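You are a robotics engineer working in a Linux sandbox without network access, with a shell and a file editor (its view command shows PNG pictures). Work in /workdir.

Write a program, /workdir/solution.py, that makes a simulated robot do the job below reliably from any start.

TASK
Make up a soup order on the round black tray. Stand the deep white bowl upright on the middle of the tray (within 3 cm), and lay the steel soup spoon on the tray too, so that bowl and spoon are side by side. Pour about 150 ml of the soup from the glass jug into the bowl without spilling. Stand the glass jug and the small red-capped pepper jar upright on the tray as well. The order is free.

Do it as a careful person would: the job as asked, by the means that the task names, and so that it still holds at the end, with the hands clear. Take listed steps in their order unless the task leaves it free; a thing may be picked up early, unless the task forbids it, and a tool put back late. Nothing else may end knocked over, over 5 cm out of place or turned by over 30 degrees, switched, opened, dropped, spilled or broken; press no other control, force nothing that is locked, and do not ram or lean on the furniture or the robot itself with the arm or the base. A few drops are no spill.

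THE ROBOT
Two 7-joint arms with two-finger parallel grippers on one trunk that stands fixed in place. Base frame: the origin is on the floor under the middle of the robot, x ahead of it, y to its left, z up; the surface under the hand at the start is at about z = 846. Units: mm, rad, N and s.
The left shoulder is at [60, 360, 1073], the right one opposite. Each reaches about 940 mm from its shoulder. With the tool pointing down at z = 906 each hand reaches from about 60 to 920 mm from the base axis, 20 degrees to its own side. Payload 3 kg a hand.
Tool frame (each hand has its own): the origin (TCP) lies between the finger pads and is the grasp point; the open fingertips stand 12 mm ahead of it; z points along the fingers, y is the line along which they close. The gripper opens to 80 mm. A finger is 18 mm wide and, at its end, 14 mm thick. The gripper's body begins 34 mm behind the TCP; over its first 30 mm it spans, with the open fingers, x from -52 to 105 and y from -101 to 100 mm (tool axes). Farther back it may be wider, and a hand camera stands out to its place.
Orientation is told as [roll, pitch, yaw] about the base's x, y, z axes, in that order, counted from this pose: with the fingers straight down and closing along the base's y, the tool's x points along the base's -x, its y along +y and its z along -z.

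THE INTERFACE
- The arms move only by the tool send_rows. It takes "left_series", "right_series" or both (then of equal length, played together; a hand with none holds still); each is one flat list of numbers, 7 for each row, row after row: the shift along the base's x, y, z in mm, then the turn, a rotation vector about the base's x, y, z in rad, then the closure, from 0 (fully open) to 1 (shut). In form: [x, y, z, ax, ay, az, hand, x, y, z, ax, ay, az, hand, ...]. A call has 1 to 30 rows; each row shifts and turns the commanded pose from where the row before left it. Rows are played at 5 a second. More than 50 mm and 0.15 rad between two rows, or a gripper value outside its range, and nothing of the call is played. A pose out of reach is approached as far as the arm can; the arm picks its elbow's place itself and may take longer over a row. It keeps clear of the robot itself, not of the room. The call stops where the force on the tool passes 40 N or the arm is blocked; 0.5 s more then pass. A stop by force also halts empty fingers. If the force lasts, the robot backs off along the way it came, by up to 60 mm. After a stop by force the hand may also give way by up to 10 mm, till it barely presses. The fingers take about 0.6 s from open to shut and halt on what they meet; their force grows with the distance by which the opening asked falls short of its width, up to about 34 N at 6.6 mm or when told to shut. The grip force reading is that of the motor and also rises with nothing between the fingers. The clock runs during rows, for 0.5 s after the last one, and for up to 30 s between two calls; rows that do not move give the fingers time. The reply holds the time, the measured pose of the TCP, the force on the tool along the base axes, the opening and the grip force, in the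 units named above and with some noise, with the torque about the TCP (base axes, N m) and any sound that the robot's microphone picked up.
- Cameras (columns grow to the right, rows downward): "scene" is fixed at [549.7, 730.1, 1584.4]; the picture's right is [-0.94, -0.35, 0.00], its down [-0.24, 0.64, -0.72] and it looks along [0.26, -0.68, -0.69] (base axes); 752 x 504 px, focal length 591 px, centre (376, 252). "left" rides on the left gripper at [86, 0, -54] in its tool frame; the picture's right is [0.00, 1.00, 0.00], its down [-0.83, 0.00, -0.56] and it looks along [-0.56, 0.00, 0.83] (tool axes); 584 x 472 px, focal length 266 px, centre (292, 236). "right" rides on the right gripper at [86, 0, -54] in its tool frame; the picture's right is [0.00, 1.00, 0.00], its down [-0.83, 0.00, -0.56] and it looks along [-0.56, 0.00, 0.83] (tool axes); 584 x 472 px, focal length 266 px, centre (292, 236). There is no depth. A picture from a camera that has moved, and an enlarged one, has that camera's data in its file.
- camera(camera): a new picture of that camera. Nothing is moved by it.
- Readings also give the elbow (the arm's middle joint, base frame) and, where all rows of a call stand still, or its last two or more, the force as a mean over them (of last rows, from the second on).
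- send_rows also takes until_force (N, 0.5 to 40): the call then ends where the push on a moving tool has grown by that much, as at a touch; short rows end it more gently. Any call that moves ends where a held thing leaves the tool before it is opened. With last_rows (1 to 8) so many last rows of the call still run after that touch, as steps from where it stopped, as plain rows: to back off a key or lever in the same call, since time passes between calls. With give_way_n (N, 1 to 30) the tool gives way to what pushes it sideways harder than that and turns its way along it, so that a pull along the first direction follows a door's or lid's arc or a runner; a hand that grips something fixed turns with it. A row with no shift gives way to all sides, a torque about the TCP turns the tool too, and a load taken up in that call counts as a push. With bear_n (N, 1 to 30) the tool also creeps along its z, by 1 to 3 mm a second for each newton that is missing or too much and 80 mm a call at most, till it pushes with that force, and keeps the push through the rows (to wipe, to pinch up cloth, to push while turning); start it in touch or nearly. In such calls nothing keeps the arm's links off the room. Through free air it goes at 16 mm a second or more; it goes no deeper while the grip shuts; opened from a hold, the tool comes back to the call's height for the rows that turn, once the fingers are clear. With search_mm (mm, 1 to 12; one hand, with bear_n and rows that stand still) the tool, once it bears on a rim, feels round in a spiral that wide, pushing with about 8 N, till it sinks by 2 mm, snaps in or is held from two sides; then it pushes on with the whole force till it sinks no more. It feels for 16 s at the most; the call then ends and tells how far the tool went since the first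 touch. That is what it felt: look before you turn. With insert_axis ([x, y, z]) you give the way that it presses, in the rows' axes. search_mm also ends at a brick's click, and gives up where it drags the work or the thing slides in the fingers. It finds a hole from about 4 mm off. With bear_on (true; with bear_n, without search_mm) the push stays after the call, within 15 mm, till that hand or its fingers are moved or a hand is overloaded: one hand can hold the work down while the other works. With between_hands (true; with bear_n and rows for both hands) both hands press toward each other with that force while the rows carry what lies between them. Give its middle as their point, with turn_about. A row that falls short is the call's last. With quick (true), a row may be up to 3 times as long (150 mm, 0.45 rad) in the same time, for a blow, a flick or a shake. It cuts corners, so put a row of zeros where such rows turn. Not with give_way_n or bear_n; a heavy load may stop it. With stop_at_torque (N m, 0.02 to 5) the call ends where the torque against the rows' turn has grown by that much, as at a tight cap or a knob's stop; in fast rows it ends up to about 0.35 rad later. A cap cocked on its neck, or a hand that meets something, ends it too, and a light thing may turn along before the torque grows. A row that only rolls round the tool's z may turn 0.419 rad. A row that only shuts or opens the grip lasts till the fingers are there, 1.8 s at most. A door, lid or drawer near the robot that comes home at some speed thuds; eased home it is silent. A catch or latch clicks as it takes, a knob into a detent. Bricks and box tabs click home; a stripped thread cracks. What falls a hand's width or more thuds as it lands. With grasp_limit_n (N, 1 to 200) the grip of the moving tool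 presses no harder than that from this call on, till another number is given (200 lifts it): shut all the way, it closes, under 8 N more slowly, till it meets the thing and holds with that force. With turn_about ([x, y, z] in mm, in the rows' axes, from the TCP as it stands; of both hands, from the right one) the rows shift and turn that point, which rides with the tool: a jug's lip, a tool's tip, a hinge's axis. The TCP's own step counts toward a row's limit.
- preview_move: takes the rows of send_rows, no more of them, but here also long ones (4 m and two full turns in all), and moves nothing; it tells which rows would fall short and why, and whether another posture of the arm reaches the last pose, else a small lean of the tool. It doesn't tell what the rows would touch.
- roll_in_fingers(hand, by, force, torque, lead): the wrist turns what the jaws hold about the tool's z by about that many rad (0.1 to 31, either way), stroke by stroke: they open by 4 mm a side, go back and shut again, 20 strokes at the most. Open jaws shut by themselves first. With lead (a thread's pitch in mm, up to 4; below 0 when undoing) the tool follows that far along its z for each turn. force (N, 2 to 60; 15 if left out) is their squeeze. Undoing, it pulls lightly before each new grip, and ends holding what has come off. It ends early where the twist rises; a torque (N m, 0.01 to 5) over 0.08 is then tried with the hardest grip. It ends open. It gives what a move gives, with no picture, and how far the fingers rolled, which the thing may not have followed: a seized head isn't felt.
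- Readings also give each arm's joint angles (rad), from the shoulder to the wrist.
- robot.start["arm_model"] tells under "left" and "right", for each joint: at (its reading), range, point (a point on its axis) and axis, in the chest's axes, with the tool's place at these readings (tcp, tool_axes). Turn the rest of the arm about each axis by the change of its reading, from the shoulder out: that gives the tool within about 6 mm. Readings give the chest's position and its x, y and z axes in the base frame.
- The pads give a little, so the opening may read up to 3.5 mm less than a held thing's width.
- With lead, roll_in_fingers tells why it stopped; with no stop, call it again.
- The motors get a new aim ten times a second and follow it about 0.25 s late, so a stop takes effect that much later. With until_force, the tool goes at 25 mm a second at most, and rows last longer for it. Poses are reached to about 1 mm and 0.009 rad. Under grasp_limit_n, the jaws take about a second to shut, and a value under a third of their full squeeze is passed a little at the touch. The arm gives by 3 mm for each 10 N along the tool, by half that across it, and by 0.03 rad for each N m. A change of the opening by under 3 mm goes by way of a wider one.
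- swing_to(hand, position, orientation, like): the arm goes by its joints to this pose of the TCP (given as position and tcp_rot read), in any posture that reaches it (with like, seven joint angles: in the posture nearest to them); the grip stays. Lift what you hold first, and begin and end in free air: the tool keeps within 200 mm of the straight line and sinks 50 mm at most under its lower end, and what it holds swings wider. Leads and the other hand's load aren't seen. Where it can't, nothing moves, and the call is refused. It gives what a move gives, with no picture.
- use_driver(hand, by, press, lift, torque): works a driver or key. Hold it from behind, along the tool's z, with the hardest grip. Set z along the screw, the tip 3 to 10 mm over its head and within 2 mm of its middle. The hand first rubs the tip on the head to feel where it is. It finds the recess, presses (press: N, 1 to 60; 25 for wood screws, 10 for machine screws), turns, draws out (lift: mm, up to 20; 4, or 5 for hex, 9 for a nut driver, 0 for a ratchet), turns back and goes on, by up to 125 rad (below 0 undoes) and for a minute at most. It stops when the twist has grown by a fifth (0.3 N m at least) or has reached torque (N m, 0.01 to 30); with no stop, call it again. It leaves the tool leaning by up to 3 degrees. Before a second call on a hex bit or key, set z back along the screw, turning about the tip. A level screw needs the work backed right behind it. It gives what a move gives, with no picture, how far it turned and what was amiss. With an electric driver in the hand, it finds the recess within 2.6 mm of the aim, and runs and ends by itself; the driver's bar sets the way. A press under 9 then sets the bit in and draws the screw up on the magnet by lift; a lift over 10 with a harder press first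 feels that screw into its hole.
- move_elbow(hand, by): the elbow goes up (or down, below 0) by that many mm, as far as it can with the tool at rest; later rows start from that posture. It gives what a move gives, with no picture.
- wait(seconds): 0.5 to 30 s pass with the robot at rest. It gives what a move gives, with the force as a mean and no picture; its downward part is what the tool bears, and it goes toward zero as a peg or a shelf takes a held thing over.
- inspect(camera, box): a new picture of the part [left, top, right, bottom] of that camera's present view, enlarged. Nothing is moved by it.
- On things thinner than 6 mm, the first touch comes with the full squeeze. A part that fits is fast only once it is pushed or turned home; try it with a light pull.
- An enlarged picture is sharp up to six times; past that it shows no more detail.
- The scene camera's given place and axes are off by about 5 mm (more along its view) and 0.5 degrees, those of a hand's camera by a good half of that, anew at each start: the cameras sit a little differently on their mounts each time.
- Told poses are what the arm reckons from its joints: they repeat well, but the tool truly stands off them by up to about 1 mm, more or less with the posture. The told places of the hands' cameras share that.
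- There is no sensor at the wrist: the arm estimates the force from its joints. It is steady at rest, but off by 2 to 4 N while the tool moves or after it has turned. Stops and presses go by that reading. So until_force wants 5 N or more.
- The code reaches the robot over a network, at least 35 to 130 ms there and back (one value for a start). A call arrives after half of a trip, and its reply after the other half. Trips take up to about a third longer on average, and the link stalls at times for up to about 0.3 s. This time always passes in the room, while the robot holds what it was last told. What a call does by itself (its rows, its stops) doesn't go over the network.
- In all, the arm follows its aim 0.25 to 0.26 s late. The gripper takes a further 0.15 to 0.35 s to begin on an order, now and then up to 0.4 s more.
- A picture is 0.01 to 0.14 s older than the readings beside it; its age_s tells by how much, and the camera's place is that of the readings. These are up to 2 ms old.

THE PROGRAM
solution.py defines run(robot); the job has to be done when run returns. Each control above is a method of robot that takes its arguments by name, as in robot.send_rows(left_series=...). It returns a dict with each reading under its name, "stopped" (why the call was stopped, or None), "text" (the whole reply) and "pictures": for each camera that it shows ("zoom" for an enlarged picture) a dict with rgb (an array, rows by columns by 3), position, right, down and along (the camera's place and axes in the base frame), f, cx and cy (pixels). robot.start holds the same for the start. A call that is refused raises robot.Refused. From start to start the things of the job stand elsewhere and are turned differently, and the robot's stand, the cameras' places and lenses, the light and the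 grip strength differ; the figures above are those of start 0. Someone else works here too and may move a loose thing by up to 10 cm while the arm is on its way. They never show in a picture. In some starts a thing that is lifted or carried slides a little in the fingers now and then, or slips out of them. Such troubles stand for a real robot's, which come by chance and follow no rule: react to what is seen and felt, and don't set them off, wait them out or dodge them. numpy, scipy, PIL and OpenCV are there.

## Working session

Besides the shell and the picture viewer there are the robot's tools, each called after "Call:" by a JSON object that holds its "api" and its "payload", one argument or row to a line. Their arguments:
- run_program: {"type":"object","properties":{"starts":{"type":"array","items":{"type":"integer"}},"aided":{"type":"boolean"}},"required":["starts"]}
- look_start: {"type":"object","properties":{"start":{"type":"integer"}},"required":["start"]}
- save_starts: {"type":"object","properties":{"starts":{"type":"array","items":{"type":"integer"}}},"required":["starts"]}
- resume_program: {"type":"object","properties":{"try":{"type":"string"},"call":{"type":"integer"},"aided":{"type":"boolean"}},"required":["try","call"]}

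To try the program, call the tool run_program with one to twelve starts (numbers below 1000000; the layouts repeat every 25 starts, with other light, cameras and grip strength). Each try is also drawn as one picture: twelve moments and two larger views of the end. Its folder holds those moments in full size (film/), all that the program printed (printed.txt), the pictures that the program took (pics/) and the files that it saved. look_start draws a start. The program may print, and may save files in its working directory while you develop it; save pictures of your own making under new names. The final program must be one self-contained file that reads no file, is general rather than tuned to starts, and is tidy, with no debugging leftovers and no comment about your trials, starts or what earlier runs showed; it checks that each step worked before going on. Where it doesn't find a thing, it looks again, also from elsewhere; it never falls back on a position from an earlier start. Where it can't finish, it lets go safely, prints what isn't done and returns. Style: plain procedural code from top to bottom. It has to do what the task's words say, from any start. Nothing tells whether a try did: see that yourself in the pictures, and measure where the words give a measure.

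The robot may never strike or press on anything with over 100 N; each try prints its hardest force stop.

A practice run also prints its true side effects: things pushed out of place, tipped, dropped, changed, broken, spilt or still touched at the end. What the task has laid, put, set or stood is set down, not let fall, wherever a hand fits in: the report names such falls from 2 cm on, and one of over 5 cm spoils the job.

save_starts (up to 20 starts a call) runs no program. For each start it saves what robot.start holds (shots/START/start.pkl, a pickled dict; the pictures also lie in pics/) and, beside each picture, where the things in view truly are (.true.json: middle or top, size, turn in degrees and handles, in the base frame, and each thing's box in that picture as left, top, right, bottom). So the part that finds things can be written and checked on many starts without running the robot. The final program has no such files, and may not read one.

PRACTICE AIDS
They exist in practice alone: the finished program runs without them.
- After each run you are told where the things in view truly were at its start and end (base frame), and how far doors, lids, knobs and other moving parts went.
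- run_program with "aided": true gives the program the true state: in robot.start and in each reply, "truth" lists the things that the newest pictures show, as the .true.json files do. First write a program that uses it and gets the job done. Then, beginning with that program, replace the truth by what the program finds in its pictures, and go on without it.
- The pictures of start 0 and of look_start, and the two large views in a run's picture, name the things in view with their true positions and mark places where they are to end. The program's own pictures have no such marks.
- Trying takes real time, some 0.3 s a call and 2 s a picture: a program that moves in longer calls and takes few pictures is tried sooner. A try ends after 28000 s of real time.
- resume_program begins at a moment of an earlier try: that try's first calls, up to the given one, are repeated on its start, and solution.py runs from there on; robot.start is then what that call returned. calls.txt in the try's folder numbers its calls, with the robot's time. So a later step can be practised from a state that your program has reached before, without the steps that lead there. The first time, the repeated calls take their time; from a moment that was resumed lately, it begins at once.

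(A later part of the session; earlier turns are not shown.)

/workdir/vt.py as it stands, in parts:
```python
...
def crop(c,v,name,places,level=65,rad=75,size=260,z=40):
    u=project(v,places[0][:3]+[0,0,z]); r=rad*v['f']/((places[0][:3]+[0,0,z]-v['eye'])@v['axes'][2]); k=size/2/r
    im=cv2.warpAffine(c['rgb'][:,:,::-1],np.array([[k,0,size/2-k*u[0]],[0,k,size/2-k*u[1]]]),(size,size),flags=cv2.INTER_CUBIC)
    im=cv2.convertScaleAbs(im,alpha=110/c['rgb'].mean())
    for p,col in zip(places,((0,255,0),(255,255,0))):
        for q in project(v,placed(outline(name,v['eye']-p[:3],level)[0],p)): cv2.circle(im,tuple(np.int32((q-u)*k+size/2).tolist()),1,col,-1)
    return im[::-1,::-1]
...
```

Call:
{"api": "run_program", "payload": {
  "starts": [1000,2027,3054,4081,5108,6135,7162,8189,9216,10243,11270,12297]
}}

```text
start 1000: the program ran to its end; ended at 360 s after 163 calls; force stops 0; side effects: none; picture: runs/029_start1000/film.png
truly, at the start (base frame, mm): deep bowl middle [855.0, 104.0, 883.0], turned -90.0 degrees; round serving tray middle [670.0, -155.0, 859.0], turned -90.0 degrees; soup spoon middle [633.0, 184.0, 858.0], turned 40.0 degrees; small glass jug middle [608.0, 338.0, 924.0], turned -112.0 degrees; spice jar middle [977.0, 251.0, 917.0], turned -20.0 degrees; sandwich press switch middle [699.0, 390.0, 878.0], turned to -7.0 degrees (shut -7.0, open 7.0); oblong plate middle [971.0, -150.0, 1053.0], turned -89.0 degrees; oblong plate middle [973.0, -147.0, 1042.0], turned -89.0 degrees; oblong plate middle [973.0, -150.0, 1032.0], turned -89.0 degrees; oblong plate middle [973.0, -147.0, 1021.0], turned -91.0 degrees
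truly, at the end (base frame, mm): deep bowl middle [686.0, -159.0, 891.0], turned -97.0 degrees; round serving tray middle [670.0, -155.0, 859.0], turned -90.0 degrees; soup spoon middle [671.0, -278.0, 866.0], turned 0.0 degrees; small glass jug middle [569.0, -73.0, 932.0], turned 61.0 degrees; spice jar middle [698.0, -31.0, 925.0], turned -96.0 degrees; sandwich press switch middle [699.0, 390.0, 878.0], turned to -7.0 degrees (shut -7.0, open 7.0); dishwasher power button middle [519.0, -746.0, 818.0], slid to -0.0 (shut 0.0, open 4.0); dishwasher start button middle [519.0, -786.0, 818.0], slid to -0.0 (shut 0.0, open 4.0); sandwich press plate middle [813.0, 500.0, 943.0], turned to -0.0 degrees (shut 0.0, open 100.0)
truly, parts that move: sandwich press switch turns from -7 (shut) to 7 (open) degrees: -7 at the start, -7 to -7 on the way, -7 at the end; sandwich press plate turns from 0 (shut) to 100 (open) degrees: -0 at the start, -0 to -0 on the way, -0 at the end; dishwasher power button slides from 0 (shut) to 4 (open) mm: -0 at the start, -0 to -0 on the way, -0 at the end; fridge counter cutlery drawer slides from 0 (shut) to 344 (open) mm: 0 at the start, 0 to 0 on the way, 0 at the end; fridge counter defrost button slides from 0 (shut) to 4 (open) mm: -0 at the start, -0 to -0 on the way, -0 at the end; fridge counter power button slides from 0 (shut) to 4 (open) mm: -0 at the start, -0 to -0 on the way, -0 at the end; dishwasher start button slides from 0 (shut) to 4 (open) mm: -0 at the start, -0 to -0 on the way, -0 at the end
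The spoon is not where it was.
Poured: 158 ml.
The order is made up.

start 2027: the program ran to its end; ended at 330 s after 152 calls; force stops 0; side effects: none; picture: runs/029_start2027/film.png
truly, at the start (base frame, mm): deep bowl middle [855.0, -46.0, 883.0], turned -90.0 degrees; round serving tray middle [670.0, -305.0, 859.0], turned -90.0 degrees; soup spoon middle [601.0, 44.0, 858.0], turned -73.0 degrees; small glass jug middle [598.0, 239.0, 924.0], turned -55.0 degrees; spice jar middle [719.0, 32.0, 917.0], turned 97.0 degrees; sandwich press switch middle [699.0, 240.0, 878.0], turned to -7.0 degrees (shut -7.0, open 7.0); sandwich press plate middle [813.0, 350.0, 943.0], turned to -0.0 degrees (shut 0.0, open 100.0); oblong plate middle [972.0, -299.0, 1053.0], turned -89.0 degrees
truly, at the end (base frame, mm): deep bowl middle [683.0, -315.0, 891.0], turned -87.0 degrees; round serving tray middle [670.0, -305.0, 859.0], turned -90.0 degrees; soup spoon middle [668.0, -430.0, 866.0], turned -177.0 degrees; small glass jug middle [569.0, -231.0, 932.0], turned 45.0 degrees; spice jar middle [699.0, -181.0, 925.0], turned 97.0 degrees
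truly, parts that move: sandwich press switch turns from -7 (shut) to 7 (open) degrees: -7 at the start, -7 to -7 on the way, -7 at the end; sandwich press plate turns from 0 (shut) to 100 (open) degrees: -0 at the start, -0 to -0 on the way, -0 at the end; toaster lever slides from 0 (shut) to 76 (open) mm: -0 at the start, -0 to -0 on the way, -0 at the end; toaster browning dial turns from 0 (shut) to 250 (open) degrees: 100 at the start, 100 to 100 on the way, 100 at the end; fridge counter cutlery drawer slides from 0 (shut) to 344 (open) mm: 0 at the start, 0 to 0 on the way, 0 at the end; fridge counter right door turns from 0 (shut) to 105 (open) degrees: 0 at the start, 0 to 0 on the way, 0 at the end; fridge counter defrost button slides from 0 (shut) to 4 (open) mm: -0 at the start, -0 to -0 on the way, -0 at the end; fridge counter power button slides from 0 (shut) to 4 (open) mm: -0 at the start, -0 to -0 on the way, -0 at the end
Poured: 158 ml.
The order is made up.

start 3054: the program ran to its end; ended at 325 s after 148 calls; force stops 0; side effects: none; picture: runs/029_start3054/film.png
truly, at the start (base frame, mm): deep bowl middle [855.0, 4.0, 883.0], turned -90.0 degrees; round serving tray middle [670.0, -255.0, 859.0], turned -90.0 degrees; soup spoon middle [647.0, 16.0, 858.0], turned 27.0 degrees; small glass jug middle [592.0, 158.0, 924.0], turned 100.0 degrees; spice jar middle [827.0, 185.0, 917.0], turned 42.0 degrees; sandwich press switch middle [699.0, 290.0, 878.0], turned to -7.0 degrees (shut -7.0, open 7.0); sandwich press plate middle [813.0, 400.0, 943.0], turned to -0.0 degrees (shut 0.0, open 100.0)
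truly, at the end (base frame, mm): deep bowl middle [681.0, -258.0, 891.0], turned -91.0 degrees; round serving tray middle [670.0, -255.0, 859.0], turned -90.0 degrees; soup spoon middle [671.0, -374.0, 866.0], turned 0.0 degrees; small glass jug middle [570.0, -180.0, 932.0], turned 50.0 degrees; spice jar middle [697.0, -127.0, 925.0], turned -4.0 degrees; toaster browning dial middle [672.0, 770.0, 888.0], turned to 100.0 degrees (shut 0.0, open 250.0)
truly, parts that move: sandwich press switch turns from -7 (shut) to 7 (open) degrees: -7 at the start, -7 to -7 on the way, -7 at the end; sandwich press plate turns from 0 (shut) to 100 (open) degrees: -0 at the start, -0 to -0 on the way, -0 at the end; wall power strip switch turns from -12 (shut) to 12 (open) degrees: 12 at the start, 12 to 12 on the way, 12 at the end; fridge counter cutlery drawer slides from 0 (shut) to 344 (open) mm: 0 at the start, 0 to 0 on the way, 0 at the end; fridge counter defrost button slides from 0 (shut) to 4 (open) mm: -0 at the start, -0 to -0 on the way, -0 at the end; fridge counter power button slides from 0 (shut) to 4 (open) mm: -0 at the start, -0 to -0 on the way, -0 at the end; toaster browning dial turns from 0 (shut) to 250 (open) degrees: 100 at the start, 100 to 100 on the way, 100 at the end
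Poured: 150 ml.
The order is made up.

start 4081: the program ran to its end; ended at 323 s after 151 calls; force stops 0; side effects: none; picture: runs/029_start4081/film.png
truly, at the start (base frame, mm): deep bowl middle [855.0, 54.0, 883.0], turned -90.0 degrees; round serving tray middle [670.0, -205.0, 859.0], turned -90.0 degrees; soup spoon middle [641.0, 33.0, 858.0], turned -6.0 degrees; small glass jug middle [592.0, 437.0, 924.0], turned 127.0 degrees; spice jar middle [631.0, 124.0, 917.0], turned -97.0 degrees; sandwich press switch middle [699.0, 340.0, 878.0], turned to -7.0 degrees (shut -7.0, open 7.0); sandwich press plate middle [813.0, 450.0, 943.0], turned to -0.0 degrees (shut 0.0, open 100.0)
truly, at the end (base frame, mm): deep bowl middle [683.0, -214.0, 891.0], turned -97.0 degrees; round serving tray middle [670.0, -205.0, 859.0], turned -90.0 degrees; soup spoon middle [670.0, -327.0, 866.0], turned -4.0 degrees; small glass jug middle [569.0, -129.0, 932.0], turned 55.0 degrees; spice jar middle [698.0, -80.0, 925.0], turned -97.0 degrees; sandwich press switch middle [699.0, 340.0, 878.0], turned to -7.0 degrees (shut -7.0, open 7.0)
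truly, parts that move: sandwich press switch turns from -7 (shut) to 7 (open) degrees: -7 at the start, -7 to -7 on the way, -7 at the end; sandwich press plate turns from 0 (shut) to 100 (open) degrees: -0 at the start, -0 to -0 on the way, -0 at the end; toaster browning dial turns from 0 (shut) to 250 (open) degrees: 100 at the start, 100 to 100 on the way, 100 at the end; toaster cancel button slides from 0 (shut) to 2 (open) mm: -0 at the start, -0 to -0 on the way, -0 at the end; fridge counter cutlery drawer slides from 0 (shut) to 344 (open) mm: 0 at the start, 0 to 0 on the way, 0 at the end; fridge counter defrost button slides from 0 (shut) to 4 (open) mm: -0 at the start, -0 to -0 on the way, -0 at the end; fridge counter power button slides from 0 (shut) to 4 (open) mm: -0 at the start, -0 to -0 on the way, -0 at the end
Poured: 151 ml.
The order is made up.

start 5108: the program ran to its end; ended at 379 s after 177 calls; force stops 0; side effects: none; picture: runs/029_start5108/film.png
truly, at the start (base frame, mm): deep bowl middle [922.0, 52.0, 883.0], turned -2.0 degrees; round serving tray middle [670.0, -255.0, 859.0], turned -90.0 degrees; soup spoon middle [687.0, 128.0, 858.0], turned -110.0 degrees; small glass jug middle [594.0, 327.0, 924.0], turned 107.0 degrees; spice jar middle [571.0, 118.0, 917.0], turned 82.0 degrees; sandwich press switch middle [699.0, 290.0, 878.0], turned to -7.0 degrees (shut -7.0, open 7.0); sandwich press plate middle [813.0, 400.0, 943.0], turned to -0.0 degrees (shut 0.0, open 100.0); oblong plate middle [972.0, -249.0, 1053.0], turned -89.0 degrees
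truly, at the end (base frame, mm): deep bowl middle [673.0, -262.0, 891.0], turned -68.0 degrees; round serving tray middle [670.0, -255.0, 859.0], turned -90.0 degrees; soup spoon middle [676.0, -376.0, 866.0], turned 0.0 degrees; small glass jug middle [569.0, -179.0, 932.0], turned 50.0 degrees; spice jar middle [697.0, -125.0, 925.0], turned 82.0 degrees; toaster browning dial middle [672.0, 770.0, 888.0], turned to 100.0 degrees (shut 0.0, open 250.0)
truly, parts that move: sandwich press switch turns from -7 (shut) to 7 (open) degrees: -7 at the start, -7 to -7 on the way, -7 at the end; sandwich press plate turns from 0 (shut) to 100 (open) degrees: -0 at the start, -0 to -0 on the way, -0 at the end; toaster browning dial turns from 0 (shut) to 250 (open) degrees: 100 at the start, 100 to 100 on the way, 100 at the end; fridge counter cutlery drawer slides from 0 (shut) to 344 (open) mm: 0 at the start, 0 to 0 on the way, 0 at the end; fridge counter defrost button slides from 0 (shut) to 4 (open) mm: -0 at the start, -0 to -0 on the way, -0 at the end; fridge counter right door turns from 0 (shut) to 105 (open) degrees: 0 at the start, 0 to 0 on the way, 0 at the end; wall power strip switch turns from -12 (shut) to 12 (open) degrees: 12 at the start, 12 to 12 on the way, 12 at the end; fridge counter power button slides from 0 (shut) to 4 (open) mm: -0 at the start, -0 to -0 on the way, -0 at the end
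Poured: 153 ml.
The order is made up.

start 6135: the program ran to its end; ended at 332 s after 149 calls; force stops 0; side effects: none; picture: runs/029_start6135/film.png
truly, at the start (base frame, mm): deep bowl middle [862.0, 165.0, 883.0], turned -64.0 degrees; round serving tray middle [670.0, -205.0, 859.0], turned -90.0 degrees; soup spoon middle [650.0, 85.0, 858.0], turned -90.0 degrees; small glass jug middle [630.0, 239.0, 924.0], turned -90.0 degrees; spice jar middle [620.0, 340.0, 918.0], turned 97.0 degrees; sandwich press switch middle [699.0, 340.0, 878.0], turned to -7.0 degrees (shut -7.0, open 7.0); oblong plate middle [972.0, -199.0, 1053.0], turned -89.0 degrees; oblong plate middle [973.0, -197.0, 1042.0], turned -89.0 degrees; oblong plate middle [973.0, -200.0, 1032.0], turned -89.0 degrees; oblong plate middle [973.0, -197.0, 1021.0], turned -91.0 degrees; oblong plate middle [970.0, -198.0, 1010.0], turned -91.0 degrees; oblong plate middle [974.0, -197.0, 1000.0], turned -91.0 degrees; oblong plate middle [973.0, -198.0, 989.0], turned -91.0 degrees; oblong plate middle [973.0, -198.0, 979.0], turned -91.0 degrees; sandwich press plate middle [813.0, 450.0, 943.0], turned to -0.0 degrees (shut 0.0, open 100.0); oblong plate middle [973.0, -199.0, 968.0], turned -90.0 degrees
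truly, at the end (base frame, mm): deep bowl middle [678.0, -213.0, 891.0], turned -68.0 degrees; round serving tray middle [670.0, -205.0, 859.0], turned -90.0 degrees; soup spoon middle [671.0, -327.0, 866.0], turned 0.0 degrees; small glass jug middle [569.0, -127.0, 932.0], turned 54.0 degrees; spice jar middle [697.0, -78.0, 925.0], turned 112.0 degrees
truly, parts that move: sandwich press switch turns from -7 (shut) to 7 (open) degrees: -7 at the start, -7 to -7 on the way, -7 at the end; sandwich press plate turns from 0 (shut) to 100 (open) degrees: -0 at the start, -0 to -0 on the way, -0 at the end; fridge counter cutlery drawer slides from 0 (shut) to 344 (open) mm: 0 at the start, 0 to 0 on the way, 0 at the end; fridge counter defrost button slides from 0 (shut) to 4 (open) mm: -0 at the start, -0 to -0 on the way, -0 at the end; fridge counter power button slides from 0 (shut) to 4 (open) mm: -0 at the start, -0 to -0 on the way, -0 at the end
Poured: 155 ml.
The order is made up.

start 7162: the program ran to its end; ended at 366 s after 181 calls; force stops 0; side effects: none; picture: runs/029_start7162/film.png
truly, at the start (base frame, mm): deep bowl middle [855.0, 4.0, 883.0], turned -90.0 degrees; round serving tray middle [670.0, -255.0, 859.0], turned -90.0 degrees; soup spoon middle [665.0, 60.0, 858.0], turned 35.0 degrees; small glass jug middle [601.0, 334.0, 924.0], turned -90.0 degrees; spice jar middle [573.0, 220.0, 917.0], turned -172.0 degrees; sandwich press switch middle [699.0, 290.0, 878.0], turned to -7.0 degrees (shut -7.0, open 7.0); oblong plate middle [971.0, -250.0, 1053.0], turned -89.0 degrees
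truly, at the end (base frame, mm): deep bowl middle [677.0, -266.0, 891.0], turned -83.0 degrees; round serving tray middle [670.0, -255.0, 859.0], turned -90.0 degrees; soup spoon middle [671.0, -379.0, 866.0], turned 0.0 degrees; small glass jug middle [570.0, -181.0, 932.0], turned 48.0 degrees; spice jar middle [698.0, -131.0, 925.0], turned -171.0 degrees
truly, parts that move: sandwich press switch turns from -7 (shut) to 7 (open) degrees: -7 at the start, -7 to -7 on the way, -7 at the end; sandwich press plate turns from 0 (shut) to 100 (open) degrees: -0 at the start, -0 to -0 on the way, -0 at the end; toaster browning dial turns from 0 (shut) to 250 (open) degrees: 100 at the start, 100 to 100 on the way, 100 at the end; fridge counter cutlery drawer slides from 0 (shut) to 344 (open) mm: 0 at the start, 0 to 0 on the way, 0 at the end; fridge counter defrost button slides from 0 (shut) to 4 (open) mm: -0 at the start, -0 to -0 on the way, -0 at the end; fridge counter power button slides from 0 (shut) to 4 (open) mm: -0 at the start, -0 to -0 on the way, -0 at the end
The jug did not arrive.
Poured: 161 ml.
The order is made up.

start 8189: the program ran to its end; ended at 393 s after 179 calls; force stops 0; side effects: none; picture: runs/029_start8189/film.png
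truly, at the start (base frame, mm): deep bowl middle [855.0, 54.0, 883.0], turned -90.0 degrees; round serving tray middle [670.0, -205.0, 859.0], turned -90.0 degrees; soup spoon middle [629.0, 104.0, 858.0], turned -42.0 degrees; small glass jug middle [593.0, 439.0, 924.0], turned -156.0 degrees; spice jar middle [912.0, 235.0, 917.0], turned -68.0 degrees; sandwich press switch middle [699.0, 340.0, 878.0], turned to -7.0 degrees (shut -7.0, open 7.0); sandwich press plate middle [813.0, 450.0, 943.0], turned to -0.0 degrees (shut 0.0, open 100.0); oblong plate middle [971.0, -200.0, 1053.0], turned -89.0 degrees; oblong plate middle [973.0, -197.0, 1042.0], turned -89.0 degrees
truly, at the end (base frame, mm): deep bowl middle [678.0, -210.0, 891.0], turned -83.0 degrees; round serving tray middle [670.0, -205.0, 859.0], turned -90.0 degrees; soup spoon middle [672.0, -328.0, 866.0], turned 0.0 degrees; small glass jug middle [566.0, -129.0, 932.0], turned 57.0 degrees; spice jar middle [698.0, -81.0, 925.0], turned -68.0 degrees
truly, parts that move: sandwich press switch turns from -7 (shut) to 7 (open) degrees: -7 at the start, -7 to -7 on the way, -7 at the end; sandwich press plate turns from 0 (shut) to 100 (open) degrees: -0 at the start, -0 to -0 on the way, -0 at the end; toaster lever slides from 0 (shut) to 76 (open) mm: -0 at the start, -0 to -0 on the way, -0 at the end; toaster browning dial turns from 0 (shut) to 250 (open) degrees: 100 at the start, 100 to 100 on the way, 100 at the end; toaster cancel button slides from 0 (shut) to 2 (open) mm: -0 at the start, -0 to -0 on the way, -0 at the end; fridge counter cutlery drawer slides from 0 (shut) to 344 (open) mm: 0 at the start, 0 to 0 on the way, 0 at the end; fridge counter defrost button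 slides from 0 (shut) to 4 (open) mm: -0 at the start, -0 to -0 on the way, -0 at the end; fridge counter power button slides from 0 (shut) to 4 (open) mm: -0 at the start, -0 to -0 on the way, -0 at the end
The spoon is not where it was.
The jar did not arrive.
Poured: 149 ml.
The order is made up.

start 9216: the program ran to its end; ended at 338 s after 150 calls; force stops 0; side effects: none; picture: runs/029_start9216/film.png
truly, at the start (base frame, mm): deep bowl middle [855.0, 4.0, 883.0], turned -90.0 degrees; round serving tray middle [670.0, -255.0, 859.0], turned -90.0 degrees; soup spoon middle [594.0, 99.0, 858.0], turned -91.0 degrees; small glass jug middle [598.0, 273.0, 924.0], turned -13.0 degrees; spice jar middle [809.0, 180.0, 917.0], turned -126.0 degrees; sandwich press switch middle [699.0, 290.0, 878.0], turned to -7.0 degrees (shut -7.0, open 7.0); sandwich press plate middle [813.0, 400.0, 943.0], turned to -0.0 degrees (shut 0.0, open 100.0)
truly, at the end (base frame, mm): deep bowl middle [679.0, -261.0, 891.0], turned -92.0 degrees; round serving tray middle [670.0, -255.0, 859.0], turned -90.0 degrees; soup spoon middle [672.0, -380.0, 866.0], turned 0.0 degrees; small glass jug middle [565.0, -182.0, 932.0], turned 48.0 degrees; spice jar middle [697.0, -131.0, 925.0], turned -156.0 degrees
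truly, parts that move: sandwich press switch turns from -7 (shut) to 7 (open) degrees: -7 at the start, -7 to -7 on the way, -7 at the end; sandwich press plate turns from 0 (shut) to 100 (open) degrees: -0 at the start, -0 to -0 on the way, -0 at the end; fridge counter cutlery drawer slides from 0 (shut) to 344 (open) mm: 0 at the start, 0 to 0 on the way, 0 at the end; fridge counter right door turns from 0 (shut) to 105 (open) degrees: 0 at the start, 0 to 0 on the way, 0 at the end; fridge counter power button slides from 0 (shut) to 4 (open) mm: -0 at the start, -0 to -0 on the way, -0 at the end; fridge counter defrost button slides from 0 (shut) to 4 (open) mm: -0 at the start, -0 to -0 on the way, -0 at the end; toaster browning dial turns from 0 (shut) to 250 (open) degrees: 100 at the start, 100 to 100 on the way, 100 at the end
Poured: 144 ml.
The order is made up.

start 10243: the program ran to its end; ended at 330 s after 152 calls; force stops 0; side effects: none; picture: runs/029_start10243/film.png
truly, at the start (base frame, mm): deep bowl middle [855.0, 204.0, 883.0], turned -90.0 degrees; round serving tray middle [670.0, -55.0, 859.0], turned -90.0 degrees; soup spoon middle [598.0, 264.0, 858.0], turned -45.0 degrees; small glass jug middle [613.0, 427.0, 924.0], turned -98.0 degrees; spice jar middle [942.0, 366.0, 917.0], turned 88.0 degrees
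truly, at the end (base frame, mm): deep bowl middle [682.0, -66.0, 891.0], turned -97.0 degrees; round serving tray middle [670.0, -55.0, 859.0], turned -90.0 degrees; soup spoon middle [671.0, -180.0, 866.0], turned -180.0 degrees; small glass jug middle [572.0, 19.0, 932.0], turned 67.0 degrees; spice jar middle [698.0, 68.0, 925.0], turned 13.0 degrees; dishwasher power button middle [519.0, -646.0, 818.0], slid to -0.0 (shut 0.0, open 4.0); dishwasher start button middle [519.0, -686.0, 818.0], slid to -0.0 (shut 0.0, open 4.0); dishwasher drain button middle [519.0, -726.0, 818.0], slid to -0.0 (shut 0.0, open 4.0)
truly, parts that move: sandwich press plate turns from 0 (shut) to 100 (open) degrees: -0 at the start, -0 to -0 on the way, -0 at the end; sandwich press switch turns from -7 (shut) to 7 (open) degrees: -7 at the start, -7 to -7 on the way, -7 at the end; fridge counter cutlery drawer slides from 0 (shut) to 344 (open) mm: 0 at the start, 0 to 0 on the way, 0 at the end; fridge counter right door turns from 0 (shut) to 105 (open) degrees: 0 at the start, 0 to 0 on the way, 0 at the end; fridge counter power button slides from 0 (shut) to 4 (open) mm: -0 at the start, -0 to -0 on the way, -0 at the end; dishwasher power button slides from 0 (shut) to 4 (open) mm: -0 at the start, -0 to -0 on the way, -0 at the end; dishwasher start button slides from 0 (shut) to 4 (open) mm: -0 at the start, -0 to -0 on the way, -0 at the end; dishwasher drain button slides from 0 (shut) to 4 (open) mm: -0 at the start, -0 to -0 on the way, -0 at the end
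Poured: 155 ml.
The order is made up.

start 11270: the program ran to its end; ended at 327 s after 150 calls; force stops 0; side effects: none; picture: runs/029_start11270/film.png
truly, at the start (base frame, mm): deep bowl middle [855.0, 4.0, 883.0], turned -90.0 degrees; round serving tray middle [670.0, -255.0, 859.0], turned -90.0 degrees; soup spoon middle [650.0, 35.0, 858.0], turned -90.0 degrees; small glass jug middle [630.0, 189.0, 924.0], turned -90.0 degrees; spice jar middle [812.0, 191.0, 917.0], turned 61.0 degrees; sandwich press switch middle [699.0, 290.0, 878.0], turned to -7.0 degrees (shut -7.0, open 7.0); sandwich press plate middle [813.0, 400.0, 943.0], turned to -0.0 degrees (shut 0.0, open 100.0)
truly, at the end (base frame, mm): deep bowl middle [684.0, -258.0, 891.0], turned -91.0 degrees; round serving tray middle [670.0, -255.0, 859.0], turned -90.0 degrees; soup spoon middle [673.0, -376.0, 866.0], turned 0.0 degrees; small glass jug middle [571.0, -176.0, 932.0], turned 49.0 degrees; spice jar middle [699.0, -127.0, 925.0], turned 16.0 degrees
truly, parts that move: sandwich press switch turns from -7 (shut) to 7 (open) degrees: -7 at the start, -7 to -7 on the way, -7 at the end; sandwich press plate turns from 0 (shut) to 100 (open) degrees: -0 at the start, -0 to -0 on the way, -0 at the end; fridge counter cutlery drawer slides from 0 (shut) to 344 (open) mm: 0 at the start, 0 to 0 on the way, 0 at the end; fridge counter defrost button slides from 0 (shut) to 4 (open) mm: -0 at the start, -0 to -0 on the way, -0 at the end; fridge counter power button slides from 0 (shut) to 4 (open) mm: -0 at the start, -0 to -0 on the way, -0 at the end; toaster browning dial turns from 0 (shut) to 250 (open) degrees: 100 at the start, 100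 to 100 on the way, 100 at the end
Poured: 149 ml.
The order is made up.

start 12297: the program ran to its end; ended at 343 s after 152 calls; force stops 0; side effects: none; picture: runs/029_start12297/film.png
truly, at the start (base frame, mm): deep bowl middle [806.0, -141.0, 883.0], turned -1.0 degrees; round serving tray middle [620.0, -505.0, 859.0], turned -90.0 degrees; soup spoon middle [589.0, -153.0, 858.0], turned 3.0 degrees; small glass jug middle [535.0, 33.0, 924.0], turned 97.0 degrees; spice jar middle [951.0, -147.0, 917.0], turned -88.0 degrees; oblong plate middle [922.0, -499.0, 1053.0], turned -89.0 degrees; oblong plate middle [923.0, -497.0, 1042.0], turned -89.0 degrees; oblong plate middle [923.0, -500.0, 1032.0], turned -89.0 degrees; oblong plate middle [923.0, -497.0, 1021.0], turned -91.0 degrees; oblong plate middle [920.0, -498.0, 1010.0], turned -91.0 degrees; sandwich press switch middle [649.0, 40.0, 878.0], turned to -7.0 degrees (shut -7.0, open 7.0); oblong plate middle [924.0, -497.0, 1000.0], turned -91.0 degrees; oblong plate middle [923.0, -498.0, 989.0], turned -91.0 degrees; oblong plate middle [923.0, -498.0, 979.0], turned -91.0 degrees; oblong plate middle [923.0, -499.0, 968.0], turned -90.0 degrees; oblong plate middle [923.0, -498.0, 958.0], turned -90.0 degrees
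truly, at the end (base frame, mm): deep bowl middle [626.0, -510.0, 891.0], turned -7.0 degrees; round serving tray middle [620.0, -505.0, 859.0], turned -90.0 degrees; soup spoon middle [620.0, -628.0, 866.0], turned 0.0 degrees; small glass jug middle [524.0, -435.0, 932.0], turned 16.0 degrees; spice jar middle [691.0, -398.0, 925.0], turned -178.0 degrees; toaster middle [762.0, 550.0, 945.0], turned -90.0 degrees
truly, parts that move: sandwich press switch turns from -7 (shut) to 7 (open) degrees: -7 at the start, -7 to -7 on the way, -7 at the end; sandwich press plate turns from 0 (shut) to 100 (open) degrees: -0 at the start, -0 to -0 on the way, -0 at the end; toaster browning dial turns from 0 (shut) to 250 (open) degrees: 100 at the start, 100 to 100 on the way, 100 at the end; toaster lever slides from 0 (shut) to 76 (open) mm: -0 at the start, -0 to -0 on the way, -0 at the end; fridge counter cutlery drawer slides from 0 (shut) to 344 (open) mm: 0 at the start, 0 to 0 on the way, 0 at the end; fridge counter right door turns from 0 (shut) to 105 (open) degrees: 0 at the start, 0 to 0 on the way, 0 at the end; wall power strip switch turns from -12 (shut) to 12 (open) degrees: 12 at the start, 12 to 12 on the way, 12 at the end; fridge counter defrost button slides from 0 (shut) to 4 (open) mm: -0 at the start, -0 to -0 on the way, -0 at the end
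Poured: 149 ml.
The order is made up.
```

```bash
cd /workdir && cat > ends.py <<'EOF'
import sys,glob
from PIL import Image,ImageDraw
ds=sorted(glob.glob('runs/%s_*'%sys.argv[1]),key=lambda d:int(d.split('start')[-1]))
S=Image.new('RGB',(400*4,300*3))
for i,d in enumerate(ds):
    f=sorted(glob.glob(d+'/pics/*_right.png'))[-2]
    im=Image.open(f).convert('RGB').crop((170,0,570,300)); ImageDraw.Draw(im).text((4,286),d.split('_')[-1],fill='cyan')
    S.paste(im,(400*(i%4),300*(i//4)))
S.save('v/ends.png')
EOF
python ends.py 029; python bowlvol.py 029 | cut -c1-130
```

```text
tart1000 soup [ 687.1 -156.2  897.5   69.7] rim [ 687.4 -156.3  924.6   82.5] level over foot 38.9 : 158 ml.
art10243 soup [682.7 -66.  897.4  69.3] rim [683.3 -66.  925.2  82.6] level over foot 38.2 : 155 ml.
art11270 soup [ 684.9 -252.7  894.8   69.7] rim [ 685.1 -253.   922.8   82.1] level over foot 38.0 : 149 ml.
art12297 soup [ 621.6 -510.9  895.4   69.5] rim [ 622.5 -510.9  923.    82.3] level over foot 38.4 : 149 ml.
tart2027 soup [ 683.9 -312.3  898.    69.7] rim [ 684.  -312.1  925.4   82. ] level over foot 38.6 : 158 ml.
tart3054 soup [ 678.2 -259.   902.6   69.3] rim [ 678.8 -259.   930.1   82.4] level over foot 38.6 : 150 ml.
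tart4081 soup [ 685.8 -210.9  893.4   69.6] rim [ 686.  -210.9  921.6   82.1] level over foot 37.8 : 151 ml.
tart5108 soup [ 670.7 -259.8  899.    69.7] rim [ 671.2 -260.   927.    82.1] level over foot 38.0 : 153 ml.
tart6135 soup [ 679.2 -212.6  890.7   69.4] rim [ 679.8 -212.7  918.6   82.9] level over foot 38.2 : 155 ml.
tart7162 soup [ 675.6 -265.3  892.6   69.8] rim [ 675.9 -265.4  920.4   82.1] level over foot 38.1 : 161 ml.
tart8189 soup [ 679.1 -211.7  893.5   69.2] rim [ 679.7 -211.6  920.9   82.2] level over foot 38.6 : 149 ml.
tart9216 soup [ 681.6 -260.8  893.    69.4] rim [ 682.  -260.8  921.1   82.4] level over foot 37.9 : 144 ml.
```

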